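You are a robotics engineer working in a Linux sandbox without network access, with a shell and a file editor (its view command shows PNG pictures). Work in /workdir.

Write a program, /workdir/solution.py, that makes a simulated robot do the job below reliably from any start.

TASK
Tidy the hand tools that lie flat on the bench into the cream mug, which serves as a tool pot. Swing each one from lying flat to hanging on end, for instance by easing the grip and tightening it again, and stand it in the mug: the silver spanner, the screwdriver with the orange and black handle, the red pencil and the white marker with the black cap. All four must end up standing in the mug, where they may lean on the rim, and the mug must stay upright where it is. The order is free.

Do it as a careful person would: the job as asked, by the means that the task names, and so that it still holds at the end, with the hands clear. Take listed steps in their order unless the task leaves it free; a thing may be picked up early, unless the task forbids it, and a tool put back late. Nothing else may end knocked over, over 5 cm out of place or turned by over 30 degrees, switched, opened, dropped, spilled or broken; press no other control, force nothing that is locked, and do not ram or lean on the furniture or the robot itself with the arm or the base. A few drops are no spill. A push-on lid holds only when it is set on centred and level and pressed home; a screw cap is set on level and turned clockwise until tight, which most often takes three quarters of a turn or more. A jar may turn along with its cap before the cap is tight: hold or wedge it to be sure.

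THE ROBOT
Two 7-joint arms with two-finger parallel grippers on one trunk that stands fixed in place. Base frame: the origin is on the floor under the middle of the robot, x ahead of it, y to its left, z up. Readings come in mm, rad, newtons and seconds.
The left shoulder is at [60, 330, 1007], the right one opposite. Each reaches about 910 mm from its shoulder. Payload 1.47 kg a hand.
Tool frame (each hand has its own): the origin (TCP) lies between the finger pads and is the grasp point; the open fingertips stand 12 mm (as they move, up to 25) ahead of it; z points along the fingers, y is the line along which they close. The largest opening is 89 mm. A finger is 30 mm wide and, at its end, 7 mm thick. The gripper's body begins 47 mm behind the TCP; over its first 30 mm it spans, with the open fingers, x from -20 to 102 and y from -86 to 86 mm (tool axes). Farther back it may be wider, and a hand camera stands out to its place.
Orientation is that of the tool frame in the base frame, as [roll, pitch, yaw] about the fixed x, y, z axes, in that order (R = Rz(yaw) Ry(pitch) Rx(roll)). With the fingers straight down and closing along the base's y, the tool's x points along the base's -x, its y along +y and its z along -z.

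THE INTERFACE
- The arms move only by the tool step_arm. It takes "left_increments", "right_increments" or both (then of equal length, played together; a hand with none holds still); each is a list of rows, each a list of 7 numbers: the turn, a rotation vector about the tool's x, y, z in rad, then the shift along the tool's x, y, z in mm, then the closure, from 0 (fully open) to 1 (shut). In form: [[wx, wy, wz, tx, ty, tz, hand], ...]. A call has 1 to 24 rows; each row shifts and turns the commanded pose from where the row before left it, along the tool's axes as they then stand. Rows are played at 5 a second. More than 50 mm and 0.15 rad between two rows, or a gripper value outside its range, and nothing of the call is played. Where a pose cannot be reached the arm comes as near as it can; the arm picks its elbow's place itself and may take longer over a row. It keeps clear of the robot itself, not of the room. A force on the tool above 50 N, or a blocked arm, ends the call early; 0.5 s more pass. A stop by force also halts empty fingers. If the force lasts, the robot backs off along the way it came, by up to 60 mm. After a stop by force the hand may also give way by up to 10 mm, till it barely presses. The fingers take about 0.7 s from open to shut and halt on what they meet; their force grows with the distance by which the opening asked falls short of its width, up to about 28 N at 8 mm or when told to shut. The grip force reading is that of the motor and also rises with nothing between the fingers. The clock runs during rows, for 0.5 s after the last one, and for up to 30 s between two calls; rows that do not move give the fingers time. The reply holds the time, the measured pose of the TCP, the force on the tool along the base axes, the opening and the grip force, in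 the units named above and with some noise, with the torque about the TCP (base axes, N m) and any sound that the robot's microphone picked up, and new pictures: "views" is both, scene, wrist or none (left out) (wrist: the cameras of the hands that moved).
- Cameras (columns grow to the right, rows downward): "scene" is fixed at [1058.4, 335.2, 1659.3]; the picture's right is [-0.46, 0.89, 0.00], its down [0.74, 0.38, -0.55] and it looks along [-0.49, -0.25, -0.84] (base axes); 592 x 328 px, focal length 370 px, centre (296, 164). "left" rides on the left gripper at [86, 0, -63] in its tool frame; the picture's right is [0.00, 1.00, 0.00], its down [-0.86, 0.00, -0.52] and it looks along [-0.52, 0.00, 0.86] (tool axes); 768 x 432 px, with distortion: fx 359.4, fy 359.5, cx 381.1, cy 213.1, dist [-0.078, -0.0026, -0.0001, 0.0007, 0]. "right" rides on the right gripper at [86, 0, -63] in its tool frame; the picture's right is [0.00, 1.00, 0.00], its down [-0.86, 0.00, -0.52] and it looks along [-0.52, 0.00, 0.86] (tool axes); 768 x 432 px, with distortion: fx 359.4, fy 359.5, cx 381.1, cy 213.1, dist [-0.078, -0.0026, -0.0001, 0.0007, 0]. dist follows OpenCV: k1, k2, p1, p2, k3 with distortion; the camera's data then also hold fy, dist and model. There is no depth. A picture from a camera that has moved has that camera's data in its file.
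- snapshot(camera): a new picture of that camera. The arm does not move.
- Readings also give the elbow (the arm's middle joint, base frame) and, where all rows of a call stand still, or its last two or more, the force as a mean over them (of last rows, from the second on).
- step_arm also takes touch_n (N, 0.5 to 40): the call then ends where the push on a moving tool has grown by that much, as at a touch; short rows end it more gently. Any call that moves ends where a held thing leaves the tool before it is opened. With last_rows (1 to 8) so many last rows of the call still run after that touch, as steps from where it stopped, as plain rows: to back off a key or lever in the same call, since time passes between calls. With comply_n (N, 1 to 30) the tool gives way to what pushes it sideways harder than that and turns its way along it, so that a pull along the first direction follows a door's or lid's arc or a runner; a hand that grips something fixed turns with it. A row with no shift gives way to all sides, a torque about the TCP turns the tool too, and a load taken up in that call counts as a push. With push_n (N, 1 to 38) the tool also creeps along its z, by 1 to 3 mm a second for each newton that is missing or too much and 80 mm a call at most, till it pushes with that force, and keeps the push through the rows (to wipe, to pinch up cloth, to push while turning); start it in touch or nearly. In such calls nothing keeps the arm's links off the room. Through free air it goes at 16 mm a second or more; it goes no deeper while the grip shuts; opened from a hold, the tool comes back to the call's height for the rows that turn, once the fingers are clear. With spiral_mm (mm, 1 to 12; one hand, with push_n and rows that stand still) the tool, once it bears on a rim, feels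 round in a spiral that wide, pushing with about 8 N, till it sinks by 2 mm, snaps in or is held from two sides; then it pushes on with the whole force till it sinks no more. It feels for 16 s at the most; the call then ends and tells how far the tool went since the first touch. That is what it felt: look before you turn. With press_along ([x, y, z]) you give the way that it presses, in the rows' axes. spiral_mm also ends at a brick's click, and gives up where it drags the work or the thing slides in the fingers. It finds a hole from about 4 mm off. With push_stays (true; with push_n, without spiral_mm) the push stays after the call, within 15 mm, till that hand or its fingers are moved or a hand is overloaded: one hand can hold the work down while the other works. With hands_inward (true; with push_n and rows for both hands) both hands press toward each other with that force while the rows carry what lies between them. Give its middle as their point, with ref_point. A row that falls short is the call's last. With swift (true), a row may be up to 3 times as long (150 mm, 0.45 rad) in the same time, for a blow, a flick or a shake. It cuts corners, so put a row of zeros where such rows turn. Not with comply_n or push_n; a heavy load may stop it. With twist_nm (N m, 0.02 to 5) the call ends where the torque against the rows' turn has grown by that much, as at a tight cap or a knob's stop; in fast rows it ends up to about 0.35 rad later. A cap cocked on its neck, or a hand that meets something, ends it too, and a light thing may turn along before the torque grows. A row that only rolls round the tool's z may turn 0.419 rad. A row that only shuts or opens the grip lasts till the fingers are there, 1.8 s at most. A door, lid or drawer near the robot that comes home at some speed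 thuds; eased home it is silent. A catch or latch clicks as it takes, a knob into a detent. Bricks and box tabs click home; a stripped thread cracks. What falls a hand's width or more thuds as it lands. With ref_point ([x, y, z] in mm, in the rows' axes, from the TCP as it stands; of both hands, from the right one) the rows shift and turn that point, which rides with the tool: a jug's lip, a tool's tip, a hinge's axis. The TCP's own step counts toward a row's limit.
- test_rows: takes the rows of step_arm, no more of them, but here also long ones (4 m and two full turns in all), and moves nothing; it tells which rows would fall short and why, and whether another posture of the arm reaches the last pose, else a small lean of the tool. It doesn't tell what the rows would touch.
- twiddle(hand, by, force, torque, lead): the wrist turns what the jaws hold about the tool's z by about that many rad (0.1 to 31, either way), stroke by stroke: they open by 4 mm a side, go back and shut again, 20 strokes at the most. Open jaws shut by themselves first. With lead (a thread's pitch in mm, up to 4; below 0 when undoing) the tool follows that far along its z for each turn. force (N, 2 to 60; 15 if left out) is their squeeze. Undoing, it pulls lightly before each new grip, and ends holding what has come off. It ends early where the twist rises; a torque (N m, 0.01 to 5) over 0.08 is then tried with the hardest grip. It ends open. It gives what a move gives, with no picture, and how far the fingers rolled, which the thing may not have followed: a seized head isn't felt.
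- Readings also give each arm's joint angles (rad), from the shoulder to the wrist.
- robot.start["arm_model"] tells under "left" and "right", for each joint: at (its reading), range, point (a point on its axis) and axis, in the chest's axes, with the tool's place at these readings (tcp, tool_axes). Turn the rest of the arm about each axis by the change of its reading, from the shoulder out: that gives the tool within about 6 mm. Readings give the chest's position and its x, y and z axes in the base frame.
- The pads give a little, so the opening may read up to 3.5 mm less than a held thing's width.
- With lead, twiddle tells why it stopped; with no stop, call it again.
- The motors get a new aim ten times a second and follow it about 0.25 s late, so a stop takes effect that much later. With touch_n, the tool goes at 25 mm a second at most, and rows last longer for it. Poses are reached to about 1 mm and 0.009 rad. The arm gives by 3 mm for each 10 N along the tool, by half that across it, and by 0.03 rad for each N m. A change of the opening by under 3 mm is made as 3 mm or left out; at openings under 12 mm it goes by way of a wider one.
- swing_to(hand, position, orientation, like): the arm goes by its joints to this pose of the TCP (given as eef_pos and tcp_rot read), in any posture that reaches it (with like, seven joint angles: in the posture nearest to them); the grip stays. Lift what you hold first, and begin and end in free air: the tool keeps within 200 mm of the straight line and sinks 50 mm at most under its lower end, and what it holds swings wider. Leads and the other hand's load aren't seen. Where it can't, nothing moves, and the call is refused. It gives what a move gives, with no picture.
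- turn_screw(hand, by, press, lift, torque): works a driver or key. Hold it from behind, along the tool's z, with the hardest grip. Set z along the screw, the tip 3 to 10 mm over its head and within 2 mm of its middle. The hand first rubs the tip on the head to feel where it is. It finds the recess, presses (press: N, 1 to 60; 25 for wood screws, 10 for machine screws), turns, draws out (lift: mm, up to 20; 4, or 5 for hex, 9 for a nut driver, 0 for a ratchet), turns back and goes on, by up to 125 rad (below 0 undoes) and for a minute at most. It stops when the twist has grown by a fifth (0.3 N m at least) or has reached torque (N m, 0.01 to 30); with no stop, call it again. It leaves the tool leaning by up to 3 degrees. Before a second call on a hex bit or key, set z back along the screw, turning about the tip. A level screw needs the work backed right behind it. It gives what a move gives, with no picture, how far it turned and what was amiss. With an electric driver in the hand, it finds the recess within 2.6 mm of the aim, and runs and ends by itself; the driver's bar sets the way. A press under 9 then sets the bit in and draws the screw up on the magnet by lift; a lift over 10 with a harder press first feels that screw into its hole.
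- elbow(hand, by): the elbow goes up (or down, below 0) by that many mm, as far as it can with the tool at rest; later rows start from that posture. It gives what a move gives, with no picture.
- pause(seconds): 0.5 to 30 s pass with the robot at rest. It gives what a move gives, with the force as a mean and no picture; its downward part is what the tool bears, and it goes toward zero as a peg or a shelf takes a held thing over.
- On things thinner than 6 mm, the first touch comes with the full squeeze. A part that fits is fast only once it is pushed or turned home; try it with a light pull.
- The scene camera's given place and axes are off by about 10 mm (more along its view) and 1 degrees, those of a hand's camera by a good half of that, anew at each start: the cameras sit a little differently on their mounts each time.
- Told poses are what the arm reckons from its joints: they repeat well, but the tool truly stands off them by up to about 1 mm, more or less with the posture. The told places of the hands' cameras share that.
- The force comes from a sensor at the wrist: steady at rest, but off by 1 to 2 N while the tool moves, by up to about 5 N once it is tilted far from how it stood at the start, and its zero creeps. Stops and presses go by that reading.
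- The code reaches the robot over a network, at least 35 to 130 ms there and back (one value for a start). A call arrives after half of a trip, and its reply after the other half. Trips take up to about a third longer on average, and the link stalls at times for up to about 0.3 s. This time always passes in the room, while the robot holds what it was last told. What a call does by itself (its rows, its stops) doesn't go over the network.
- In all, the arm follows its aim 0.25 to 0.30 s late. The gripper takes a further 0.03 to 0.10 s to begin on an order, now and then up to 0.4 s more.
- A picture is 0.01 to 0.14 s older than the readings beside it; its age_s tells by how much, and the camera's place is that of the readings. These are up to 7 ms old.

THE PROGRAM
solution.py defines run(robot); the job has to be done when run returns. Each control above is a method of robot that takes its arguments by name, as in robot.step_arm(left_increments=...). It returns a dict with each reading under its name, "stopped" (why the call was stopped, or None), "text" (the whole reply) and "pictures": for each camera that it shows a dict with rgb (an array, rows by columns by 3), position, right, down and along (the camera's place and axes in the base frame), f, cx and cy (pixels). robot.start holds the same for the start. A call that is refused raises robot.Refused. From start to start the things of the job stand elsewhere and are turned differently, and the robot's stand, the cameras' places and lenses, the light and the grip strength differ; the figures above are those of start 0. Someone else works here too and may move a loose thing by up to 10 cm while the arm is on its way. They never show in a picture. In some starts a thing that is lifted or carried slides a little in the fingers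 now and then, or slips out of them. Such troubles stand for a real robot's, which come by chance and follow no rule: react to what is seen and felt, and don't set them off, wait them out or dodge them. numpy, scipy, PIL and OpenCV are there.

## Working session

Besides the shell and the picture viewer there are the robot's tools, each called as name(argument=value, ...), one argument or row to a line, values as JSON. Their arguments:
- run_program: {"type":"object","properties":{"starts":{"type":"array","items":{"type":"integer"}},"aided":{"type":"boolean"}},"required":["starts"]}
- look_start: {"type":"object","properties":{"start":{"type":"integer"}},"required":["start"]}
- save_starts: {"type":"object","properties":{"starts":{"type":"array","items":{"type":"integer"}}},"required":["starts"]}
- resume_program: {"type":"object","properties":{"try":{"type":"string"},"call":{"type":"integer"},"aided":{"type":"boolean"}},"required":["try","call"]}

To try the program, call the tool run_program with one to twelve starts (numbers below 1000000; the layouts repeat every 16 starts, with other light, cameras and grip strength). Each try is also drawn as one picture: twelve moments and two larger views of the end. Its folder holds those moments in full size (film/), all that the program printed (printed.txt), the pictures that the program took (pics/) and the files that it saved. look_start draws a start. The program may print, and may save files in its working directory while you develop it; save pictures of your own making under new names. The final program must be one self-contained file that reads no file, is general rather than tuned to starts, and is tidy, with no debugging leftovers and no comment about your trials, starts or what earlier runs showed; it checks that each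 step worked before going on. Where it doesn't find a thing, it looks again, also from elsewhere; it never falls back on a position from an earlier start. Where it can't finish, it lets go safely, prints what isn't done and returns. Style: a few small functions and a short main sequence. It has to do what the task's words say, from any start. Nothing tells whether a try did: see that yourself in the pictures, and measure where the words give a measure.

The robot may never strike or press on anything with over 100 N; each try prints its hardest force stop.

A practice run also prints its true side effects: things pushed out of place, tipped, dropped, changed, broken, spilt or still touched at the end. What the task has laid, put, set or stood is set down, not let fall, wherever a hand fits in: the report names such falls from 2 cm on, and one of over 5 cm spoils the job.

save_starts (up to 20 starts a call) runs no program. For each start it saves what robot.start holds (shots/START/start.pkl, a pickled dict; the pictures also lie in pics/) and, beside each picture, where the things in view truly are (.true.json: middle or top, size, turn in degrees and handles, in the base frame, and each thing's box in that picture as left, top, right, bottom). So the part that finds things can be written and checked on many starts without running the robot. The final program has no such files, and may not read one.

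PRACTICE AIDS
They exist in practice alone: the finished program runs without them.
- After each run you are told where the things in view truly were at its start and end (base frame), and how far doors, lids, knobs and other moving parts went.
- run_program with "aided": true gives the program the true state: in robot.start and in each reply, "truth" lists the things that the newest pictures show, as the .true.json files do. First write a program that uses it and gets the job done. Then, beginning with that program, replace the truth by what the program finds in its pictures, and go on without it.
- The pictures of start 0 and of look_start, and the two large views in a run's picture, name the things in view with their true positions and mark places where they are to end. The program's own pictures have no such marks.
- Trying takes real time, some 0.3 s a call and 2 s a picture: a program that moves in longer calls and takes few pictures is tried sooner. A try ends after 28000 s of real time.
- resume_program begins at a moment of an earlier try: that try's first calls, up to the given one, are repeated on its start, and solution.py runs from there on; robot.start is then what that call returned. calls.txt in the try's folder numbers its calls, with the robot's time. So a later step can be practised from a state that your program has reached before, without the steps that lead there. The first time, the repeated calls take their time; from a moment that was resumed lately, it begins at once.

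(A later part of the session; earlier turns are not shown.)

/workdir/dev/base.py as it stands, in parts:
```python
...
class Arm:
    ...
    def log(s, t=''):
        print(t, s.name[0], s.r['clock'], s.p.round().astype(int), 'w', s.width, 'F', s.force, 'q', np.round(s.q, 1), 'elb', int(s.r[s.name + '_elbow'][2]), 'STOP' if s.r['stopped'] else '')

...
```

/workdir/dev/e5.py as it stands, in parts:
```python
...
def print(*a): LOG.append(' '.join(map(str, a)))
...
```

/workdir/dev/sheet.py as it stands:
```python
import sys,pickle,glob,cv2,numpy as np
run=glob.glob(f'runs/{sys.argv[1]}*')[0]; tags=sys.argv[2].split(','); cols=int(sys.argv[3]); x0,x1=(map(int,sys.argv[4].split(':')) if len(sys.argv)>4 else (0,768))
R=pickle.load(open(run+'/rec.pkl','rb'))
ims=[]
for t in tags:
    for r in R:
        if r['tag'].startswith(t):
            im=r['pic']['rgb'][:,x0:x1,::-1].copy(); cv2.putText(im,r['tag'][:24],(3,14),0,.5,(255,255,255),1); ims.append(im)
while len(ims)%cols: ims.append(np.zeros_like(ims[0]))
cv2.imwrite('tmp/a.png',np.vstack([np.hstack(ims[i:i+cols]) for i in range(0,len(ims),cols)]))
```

View /workdir/tmp/a.png

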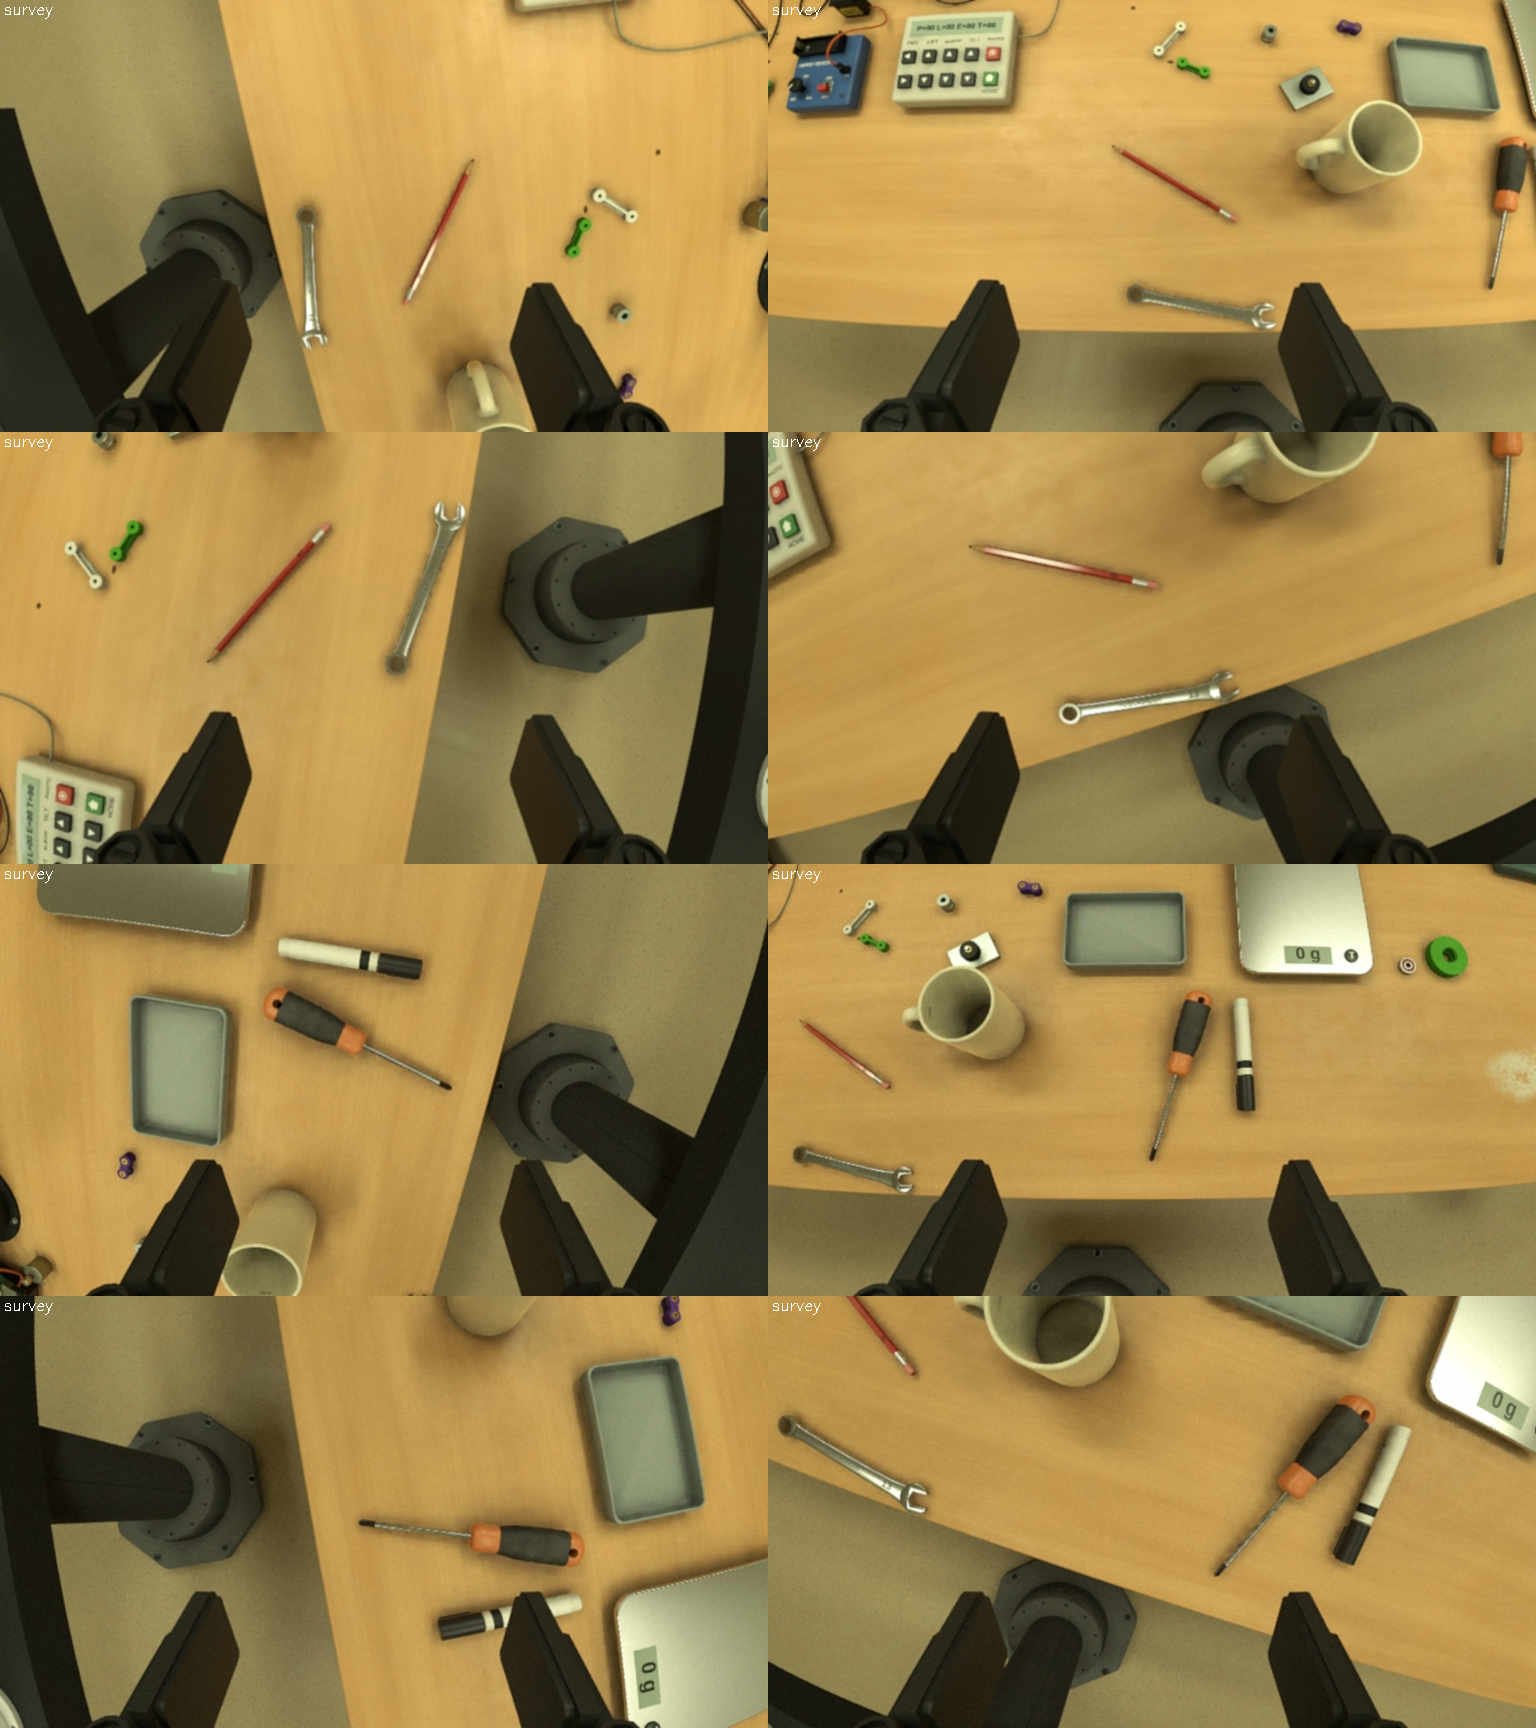

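```bash
cd /workdir; cat > dev/vis.py <<'EOF'
import cv2
import numpy as np
from scipy.optimize import least_squares
from scipy.spatial.transform import Rotation

UP = np.array([0., 0., 1.])
RANDOM = np.random.default_rng(0)

# Paints as boxes in (brightness, red - green, green - blue), in logarithms relative to the bench's wood.
PAINTS = {
    'steel': [(-1.0, -.40, -.70), (.9, -.13, -.17)],
    'white': [(-.45, -.40, -.70), (.9, -.14, -.22)],
    'cream': [(-.15, -.30, -.45), (.5, -.14, -.15)],
    'black': [(-3., -.35, -.55), (-.7, .03, .03)],
    'orange': [(-.9, .16, -.10), (.1, .42, .30)],
    'red': [(-1.6, .30, -.55), (.2, 1.4, .40)],
    'pink': [(-.8, .05, -.50), (.3, .40, -.15)],
}
SOFT = np.array([.25, .08, .10], 'float32')


def unit(v):
    return v / np.linalg.norm(v, axis=-1, keepdims=True)


def heading(angle):
    return np.stack([np.cos(angle), np.sin(angle), 0 * np.asarray(angle)], -1)


def likeness(colour, box):
    inside = np.minimum(colour - box[..., 0, :], box[..., 1, :] - colour) / SOFT
    return np.clip(1 + inside.min(-1), 0, 1)


def contrast(a, b):
    return np.tanh(np.linalg.norm((a - b) * np.float32([1.5, 3, 3]), axis=-1))


class View:
    def __init__(self, picture, fix=np.zeros(6)):
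        self.picture = picture
        self.mount(fix)
        rgb = cv2.GaussianBlur(picture['rgb'].astype('float32'), (0, 0), .6)
        warmth = rgb[..., 0] - rgb[..., 2]
        wood = np.median(rgb[warmth >= np.percentile(warmth, 75)], 0)
        g = np.log((rgb / wood + .06) / 1.06)
        self.colour = np.dstack([g.mean(2), g[..., 0] - g[..., 1], g[..., 1] - g[..., 2]]).astype('float32')
        self.colour[280:, :265] = self.colour[280:, 497:] = np.nan

    def mount(self, fix):
        p = self.picture
        axes = np.column_stack([p['right'], p['down'], p['along']])
        self.eye = p['position'] + axes @ fix[:3]
        self.axes = axes @ Rotation.from_rotvec(fix[3:]).as_matrix()
        self.lens = np.array([[p['f'], 0, p['cx']], [0, p.get('fy', p['f']), p['cy']], [0, 0, 1]])
        self.bend = np.array(p.get('dist', np.zeros(5)), float)

    def project(self, points):
        d = ((points - self.eye) @ self.axes).astype('float32')
        z = np.maximum(d[..., 2], 1)
        x, y, k = d[..., 0] / z, d[..., 1] / z, self.bend.astype('float32')
        r2 = np.minimum(x * x + y * y, 3)
        g = 1 + r2 * (k[0] + r2 * (k[1] + r2 * k[4]))
        x, y = x * g + 2 * k[2] * x * y + k[3] * (r2 + 2 * x * x), y * g + k[2] * (r2 + 2 * y * y) + 2 * k[3] * x * y
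        return np.stack([self.lens[0, 2] + self.lens[0, 0] * x, self.lens[1, 2] + self.lens[1, 1] * y], -1).astype('float32')

    def rays(self, pixels):
        flat = cv2.undistortPoints(np.asarray(pixels, float).reshape(-1, 1, 2), self.lens, self.bend)[:, 0]
        return unit(np.column_stack([flat, np.ones(len(flat))]) @ self.axes.T)

    def at(self, points):
        return cv2.remap(self.colour, self.project(points), None, cv2.INTER_LINEAR, borderValue=(np.nan,) * 3)

    def edges(self, inner, outer, box):
        a, b = self.at(inner), self.at(outer)
        return likeness(a, box) * contrast(a, b)

    def spots(self, paint, z, count):
        rows, cols = np.nonzero(likeness(self.colour, np.float32(PAINTS[paint])) > .9)
        ...


class Shape:
    """Outline of a tool from its foot up: (from, to, radius, paint) for each stretch."""
    def __init__(self, parts, lying):
        self.length, self.lying = parts[-1][1], lying
        probes = []
        for a, b, r, paint in parts:
            if paint:
                n = max(1, round((b - a) / 11))
                probes += [(a + (b - a) * (i + .5) / n, side * r, 0, side, r, paint) for i in range(n) for side in (-1, 1)]
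        for (a, b, r, paint), s, out in ((parts[0], 0, -1), (parts[-1], self.length, 1)):
            if paint:
                probes += [(s, t * r, out, 0, min(b - a, 12) / 2, paint) for t in (-.3, .3)]
        self.edge, self.out = np.array([p[:2] for p in probes]), np.array([p[2:4] for p in probes])
        self.depth = np.array([p[4] for p in probes])
        self.box = np.float32([PAINTS[p[5]] for p in probes])

    def match(self, view, foot, axis, slack):
        side = unit(np.cross(axis, foot - view.eye))
        basis = np.stack([axis, side], 1)
        inner = foot[:, None] + (self.edge - self.out * np.minimum(slack, self.depth)[:, None]) @ basis
        outer = foot[:, None] + (self.edge + self.out * slack) @ basis
        return view.edges(inner, outer, self.box)

SHAPES = {
 'screwdriver': Shape([(0, 14, 11, 'orange'), (14, 45, 16.5, 'black'), (45, 80, 14, 'black'), (80, 104, 12, 'orange'), (104, 190, 3, 'steel'), (190, 204, 2.8, 'black')], 15.5),
 'marker': Shape([(0, 41, 9.3, 'black'), (41, 49, 8.5, 'white'), (49, 58, 8.5, 'black'), (58, 134, 8.5, 'white')], 9),
 'pencil': Shape([(0, 15, 2, None), (15, 149, 3.7, 'red'), (149, 163, 3.8, 'steel'), (163, 172, 3.5, 'pink')], 4),
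 'spanner': Shape([(0, 6, 12, None), (6, 24, 14, 'steel'), (24, 40, 9, None), (40, 150, 6, 'steel'), (150, 158, 8, None), (158, 170, 10.3, 'steel'), (170, 174, 4, 'steel')], 4),
}

def climb(score, seeds, step, fine=1.8):
    for shrink in np.geomspace(1, .07, 9):
        slack = fine + 3.5 * shrink
        values = np.concatenate([score(seeds[i:i + 4000], slack) for i in range(0, len(seeds), 4000)])
        best = seeds[np.argsort(-values)[:24]]
        seeds = np.repeat(best, 16, 0) + RANDOM.normal(size=(24 * 16, len(step))) * step * shrink
        seeds[::16] = best
    return best[:8].mean(0) if np.all(best[:8].std(0) < step) else best[0], values.max()
EOF
cat > dev/v1.py <<'EOF'
import sys; sys.path.insert(0,'dev')
from vis import *
import pickle, glob
FIX = pickle.load(open('tmp/fix.pkl','rb'))
NAMES={'spanner':'spanner','pencil':'pencil','screwdriver':'cross screwdriver','marker':'whiteboard marker'}
def true_pose(name,t):
    c=np.array(t['centre']); u=heading(np.radians(t.get('yaw',0)))
    if name=='marker': return c-[78,0,0], np.array([1.,0,0])
    if name=='screwdriver': return c-102*u,u
    return c+SHAPES[name].length/2*u,-u
if __name__=='__main__':
  ims=[]
  for run in ['runs/005_start5','runs/005_start1']:
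    R=pickle.load(open(run+'/rec.pkl','rb'))
    for name,tn in NAMES.items():
        x=[r for r in R if r['tag']=='above0 '+tn][0]; v=View(x['pic'],FIX[run][x['hand']][:6])
        t=[t for t in x['truth'] if t['name']==tn][0]; f,u=true_pose(name,t); f[2]=750+SHAPES[name].lying
        s,w=np.meshgrid(np.arange(-15,220,.2),np.arange(-22,22,.2)); side=np.cross(UP,u)
        m=v.project(f+s[...,None]*u+w[...,None]*side)
        im=cv2.remap(x['pic']['rgb'],m,None,cv2.INTER_CUBIC)[...,::-1].copy()
        for e in SHAPES[name].edge: cv2.circle(im,(int((e[0]+15)*5),int((e[1]+22)*5)),2,(255,0,0),-1)
        ims.append(im)
  cv2.imwrite('tmp/a.png',np.vstack(ims))
EOF
python3 dev/v1.py
```

```text
(no output)
```

View /workdir/tmp/a.png

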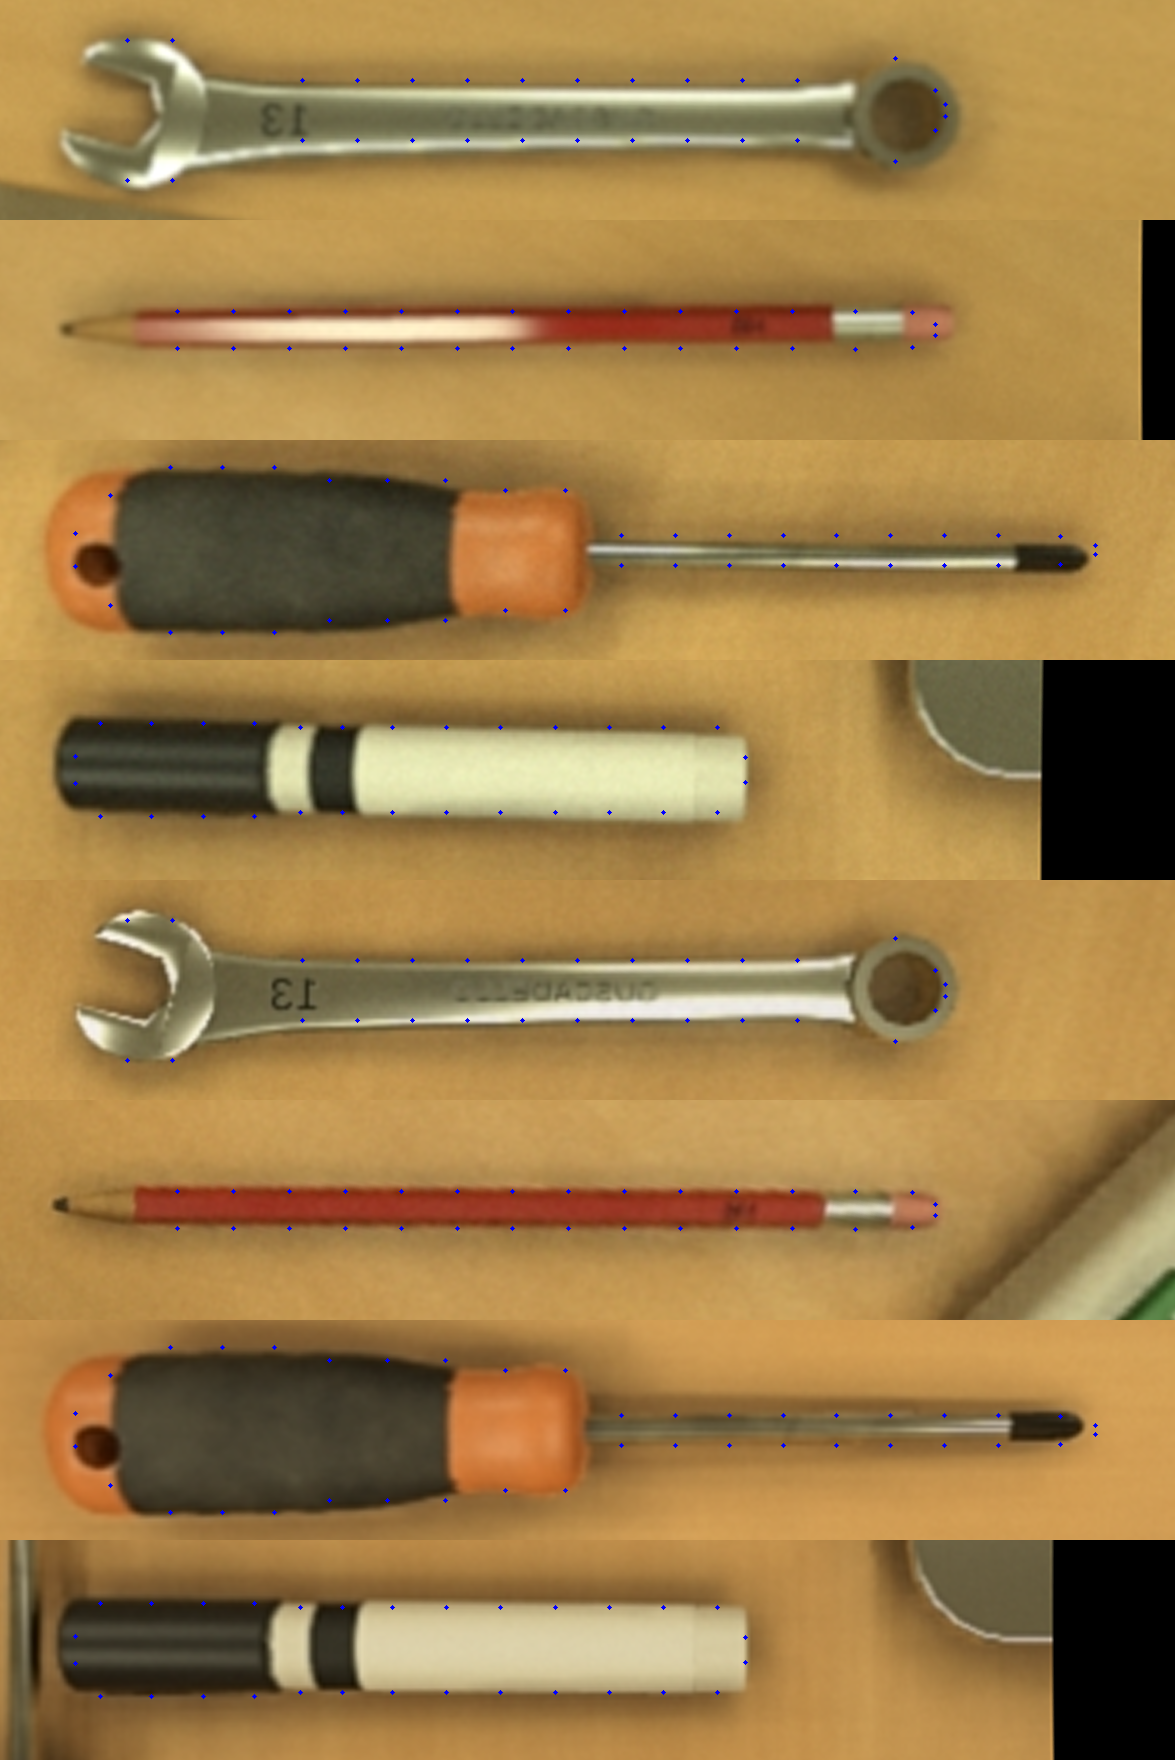

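```bash
cd /workdir; cat > dev/v2.py <<'EOF'
import sys; sys.path.insert(0,'dev')
from v1 import *
import time, collections
def fit(v,name,f,u):
    sh=SHAPES[name]; z=750+sh.lying
    def score(x,slack):
        ax=heading(x[:,2]); c=np.column_stack([x[:,:2],z+0*x[:,0]])
        side=unit(np.cross(ax,c-v.eye)); basis=np.stack([ax*x[:,3:4],side],1)
        foot=c-ax*x[:,3:4]*sh.length/2
        inner = foot[:, None] + (sh.edge - sh.out * np.minimum(slack, sh.depth)[:, None]) @ basis
        outer = foot[:, None] + (sh.edge + sh.out * slack) @ basis
        return np.nan_to_num(v.edges(inner,outer,sh.box)).mean(1)
    c=f+u*sh.length/2; x0=np.array([c[0],c[1],np.arctan2(u[1],u[0]),1.]); step=np.array([4,4,.04,.03])
    x,val=climb(score,x0+RANDOM.normal(size=(500,4))*step,step,1.2)
    d=np.array([*(x-x0)[:2],0]); return d@u, d@np.cross(UP,u), np.degrees(x[2]-x0[2]), x[3], val
S=collections.defaultdict(list)
for run in sorted(FIX):
    R=pickle.load(open(run+'/rec.pkl','rb'))
    for x in R:
        if not x['tag'].startswith(('survey','above0')): continue
        v=View(x['pic'],FIX[run][x['hand']][:6])
        for name,tn in NAMES.items():
            t=[t for t in x['truth'] if t['name']==tn]
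            if not t or t[0]['centre'][2]>770: continue
            f,u=true_pose(name,t[0]); f[2]=750+SHAPES[name].lying
            if np.isnan(v.at((f+np.linspace(-8,SHAPES[name].length+8,12)[:,None]*u)[None])).any(): continue
            r=fit(v,name,f,u); S[name,x['tag'][:6]].append(r); S[run,x['hand'],x['tag'][:6]].append(r)
np.set_printoptions(suppress=True,linewidth=200,precision=3)
for k in sorted(S): a=np.array(S[k]); print(k,len(a),np.median(a,0),a.std(0),a[:,4].min().round(2))
EOF
time python3 dev/v2.py
```

```text
('marker', 'above0') 7 [-0.524  0.344  0.797  1.027  0.838] [1.578 0.864 0.598 0.008 0.015] 0.81
('marker', 'survey') 27 [2.85  0.092 0.823 1.015 0.731] [1.685 1.569 0.692 0.008 0.072] 0.47
('pencil', 'above0') 8 [ 3.967 -0.731 -0.137  0.989  0.829] [3.164 0.872 0.399 0.048 0.082] 0.67
('pencil', 'survey') 21 [ 0.309 -0.636  0.044  1.019  0.831] [3.    1.281 0.542 0.035 0.14 ] 0.45
('runs/004_start0', 'left', 'above0') 2 [ 1.647 -0.373 -0.403  0.984  0.815] [3.667 0.552 0.085 0.042 0.089] 0.73
('runs/004_start0', 'left', 'survey') 5 [-1.565 -1.421 -0.208  1.004  0.66 ] [4.236 1.583 0.432 0.054 0.1  ] 0.6
('runs/004_start0', 'right', 'above0') 2 [-1.563 -0.415  0.869  1.028  0.728] [1.807 0.115 1.098 0.01  0.08 ] 0.65
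('runs/004_start0', 'right', 'survey') 7 [ 4.05  -0.865  0.782  1.024  0.687] [3.571 0.703 1.363 0.015 0.109] 0.41
('runs/005_start1', 'left', 'above0') 2 [ 2.782 -0.191  0.151  0.988  0.814] [1.318 0.345 0.269 0.024 0.059] 0.75
('runs/005_start1', 'left', 'survey') 7 [ 1.876 -1.685  0.116  1.008  0.751] [1.038 1.106 0.606 0.01  0.088] 0.6
('runs/005_start1', 'right', 'above0') 2 [-2.66  -0.546 -0.057  1.012  0.722] [0.936 0.314 0.593 0.018 0.132] 0.59
('runs/005_start1', 'right', 'survey') 7 [ 0.47  -0.967 -0.041  1.01   0.702] [2.217 0.75  0.697 0.032 0.1  ] 0.5
('runs/005_start12', 'left', 'above0') 2 [ 4.239 -0.009 -0.107  0.991  0.739] [2.087 0.342 0.266 0.027 0.044] 0.7
('runs/005_start12', 'left', 'survey') 3 [-0.753 -1.165 -0.014  0.956  0.79 ] [4.125 0.627 0.138 0.036 0.082] 0.69
('runs/005_start12', 'right', 'above0') 2 [-1.841  1.014  0.237  1.01   0.695] [1.317 0.38  0.961 0.021 0.138] 0.56
('runs/005_start12', 'right', 'survey') 7 [0.541 0.598 0.125 1.017 0.695] [2.453 0.488 0.585 0.026 0.11 ] 0.43
('runs/005_start2', 'left', 'above0') 2 [ 0.427 -1.63   0.61   1.016  0.837] [1.193 0.346 0.076 0.002 0.046] 0.79
('runs/005_start2', 'left', 'survey') 5 [-1.46  -0.269  0.449  1.025  0.847] [2.935 0.692 0.365 0.035 0.074] 0.68
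('runs/005_start2', 'right', 'above0') 2 [-1.578  0.539  0.932  1.012  0.751] [1.369 0.307 1.019 0.012 0.073] 0.68
('runs/005_start2', 'right', 'survey') 9 [-1.753 -0.34   0.347  0.996  0.71 ] [4.692 0.747 0.954 0.041 0.059] 0.62
('runs/005_start3', 'left', 'above0') 2 [-0.492  1.018  0.396  1.03   0.845] [1.061 0.345 0.022 0.001 0.052] 0.79
('runs/005_start3', 'left', 'survey') 5 [0.566 0.535 0.454 1.006 0.717] [3.549 0.677 0.81  0.039 0.129] 0.53
('runs/005_start3', 'right', 'above0') 2 [-1.176 -1.163  0.228  0.99   0.728] [0.459 0.276 0.538 0.02  0.11 ] 0.62
('runs/005_start3', 'right', 'survey') 3 [-0.829  0.931  0.195  1.008  0.786] [0.056 0.409 0.525 0.006 0.155] 0.47
('runs/005_start5', 'left', 'above0') 2 [ 5.146  0.191 -0.24   0.978  0.709] [2.398 1.66  0.285 0.023 0.039] 0.67
('runs/005_start5', 'left', 'survey') 7 [-0.832  1.166  0.044  1.03   0.636] [5.598 0.616 0.351 0.059 0.142] 0.45
('runs/005_start5', 'right', 'above0') 2 [-2.001  0.559  0.507  1.012  0.752] [0.453 0.216 0.291 0.015 0.101] 0.65
('runs/005_start5', 'right', 'survey') 9 [-1.743 -0.276  0.94   1.006  0.58 ] [3.611 2.238 0.806 0.031 0.096] 0.5
('runs/005_start7', 'left', 'above0') 3 [ 1.316  0.455 -0.522  1.054  0.734] [1.431 1.512 0.169 0.016 0.025] 0.71
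('runs/005_start7', 'left', 'survey') 7 [ 0.314 -0.679 -0.404  1.007  0.667] [5.055 0.949 0.428 0.059 0.107] 0.5
('runs/005_start7', 'right', 'above0') 3 [-1.289  0.039 -0.988  0.995  0.664] [2.269 0.566 0.721 0.018 0.09 ] 0.65
('runs/005_start7', 'right', 'survey') 7 [ 1.583  1.044 -0.036  1.009  0.725] [1.983 0.957 0.798 0.031 0.116] 0.51
('screwdriver', 'above0') 8 [-2.7   -0.097 -0.48   0.994  0.649] [0.839 0.652 0.455 0.014 0.038] 0.56
('screwdriver', 'survey') 18 [-2.507 -0.308 -0.026  0.991  0.574] [0.766 0.795 0.816 0.024 0.073] 0.41
('spanner', 'above0') 7 [ 1.464  0.333 -0.119  1.018  0.748] [1.428 1.138 0.504 0.012 0.035] 0.7
('spanner', 'survey') 22 [-2.592 -0.106  0.047  0.945  0.684] [4.67  1.604 0.802 0.054 0.069] 0.53
real	0m3.511s
user	0m3.393s
sys	0m0.273s
```

```bash
cd /workdir; python3 dev/sheet.py 005_start1 above1,swung,side,top 4 100:668
```

```text
(no output)
```

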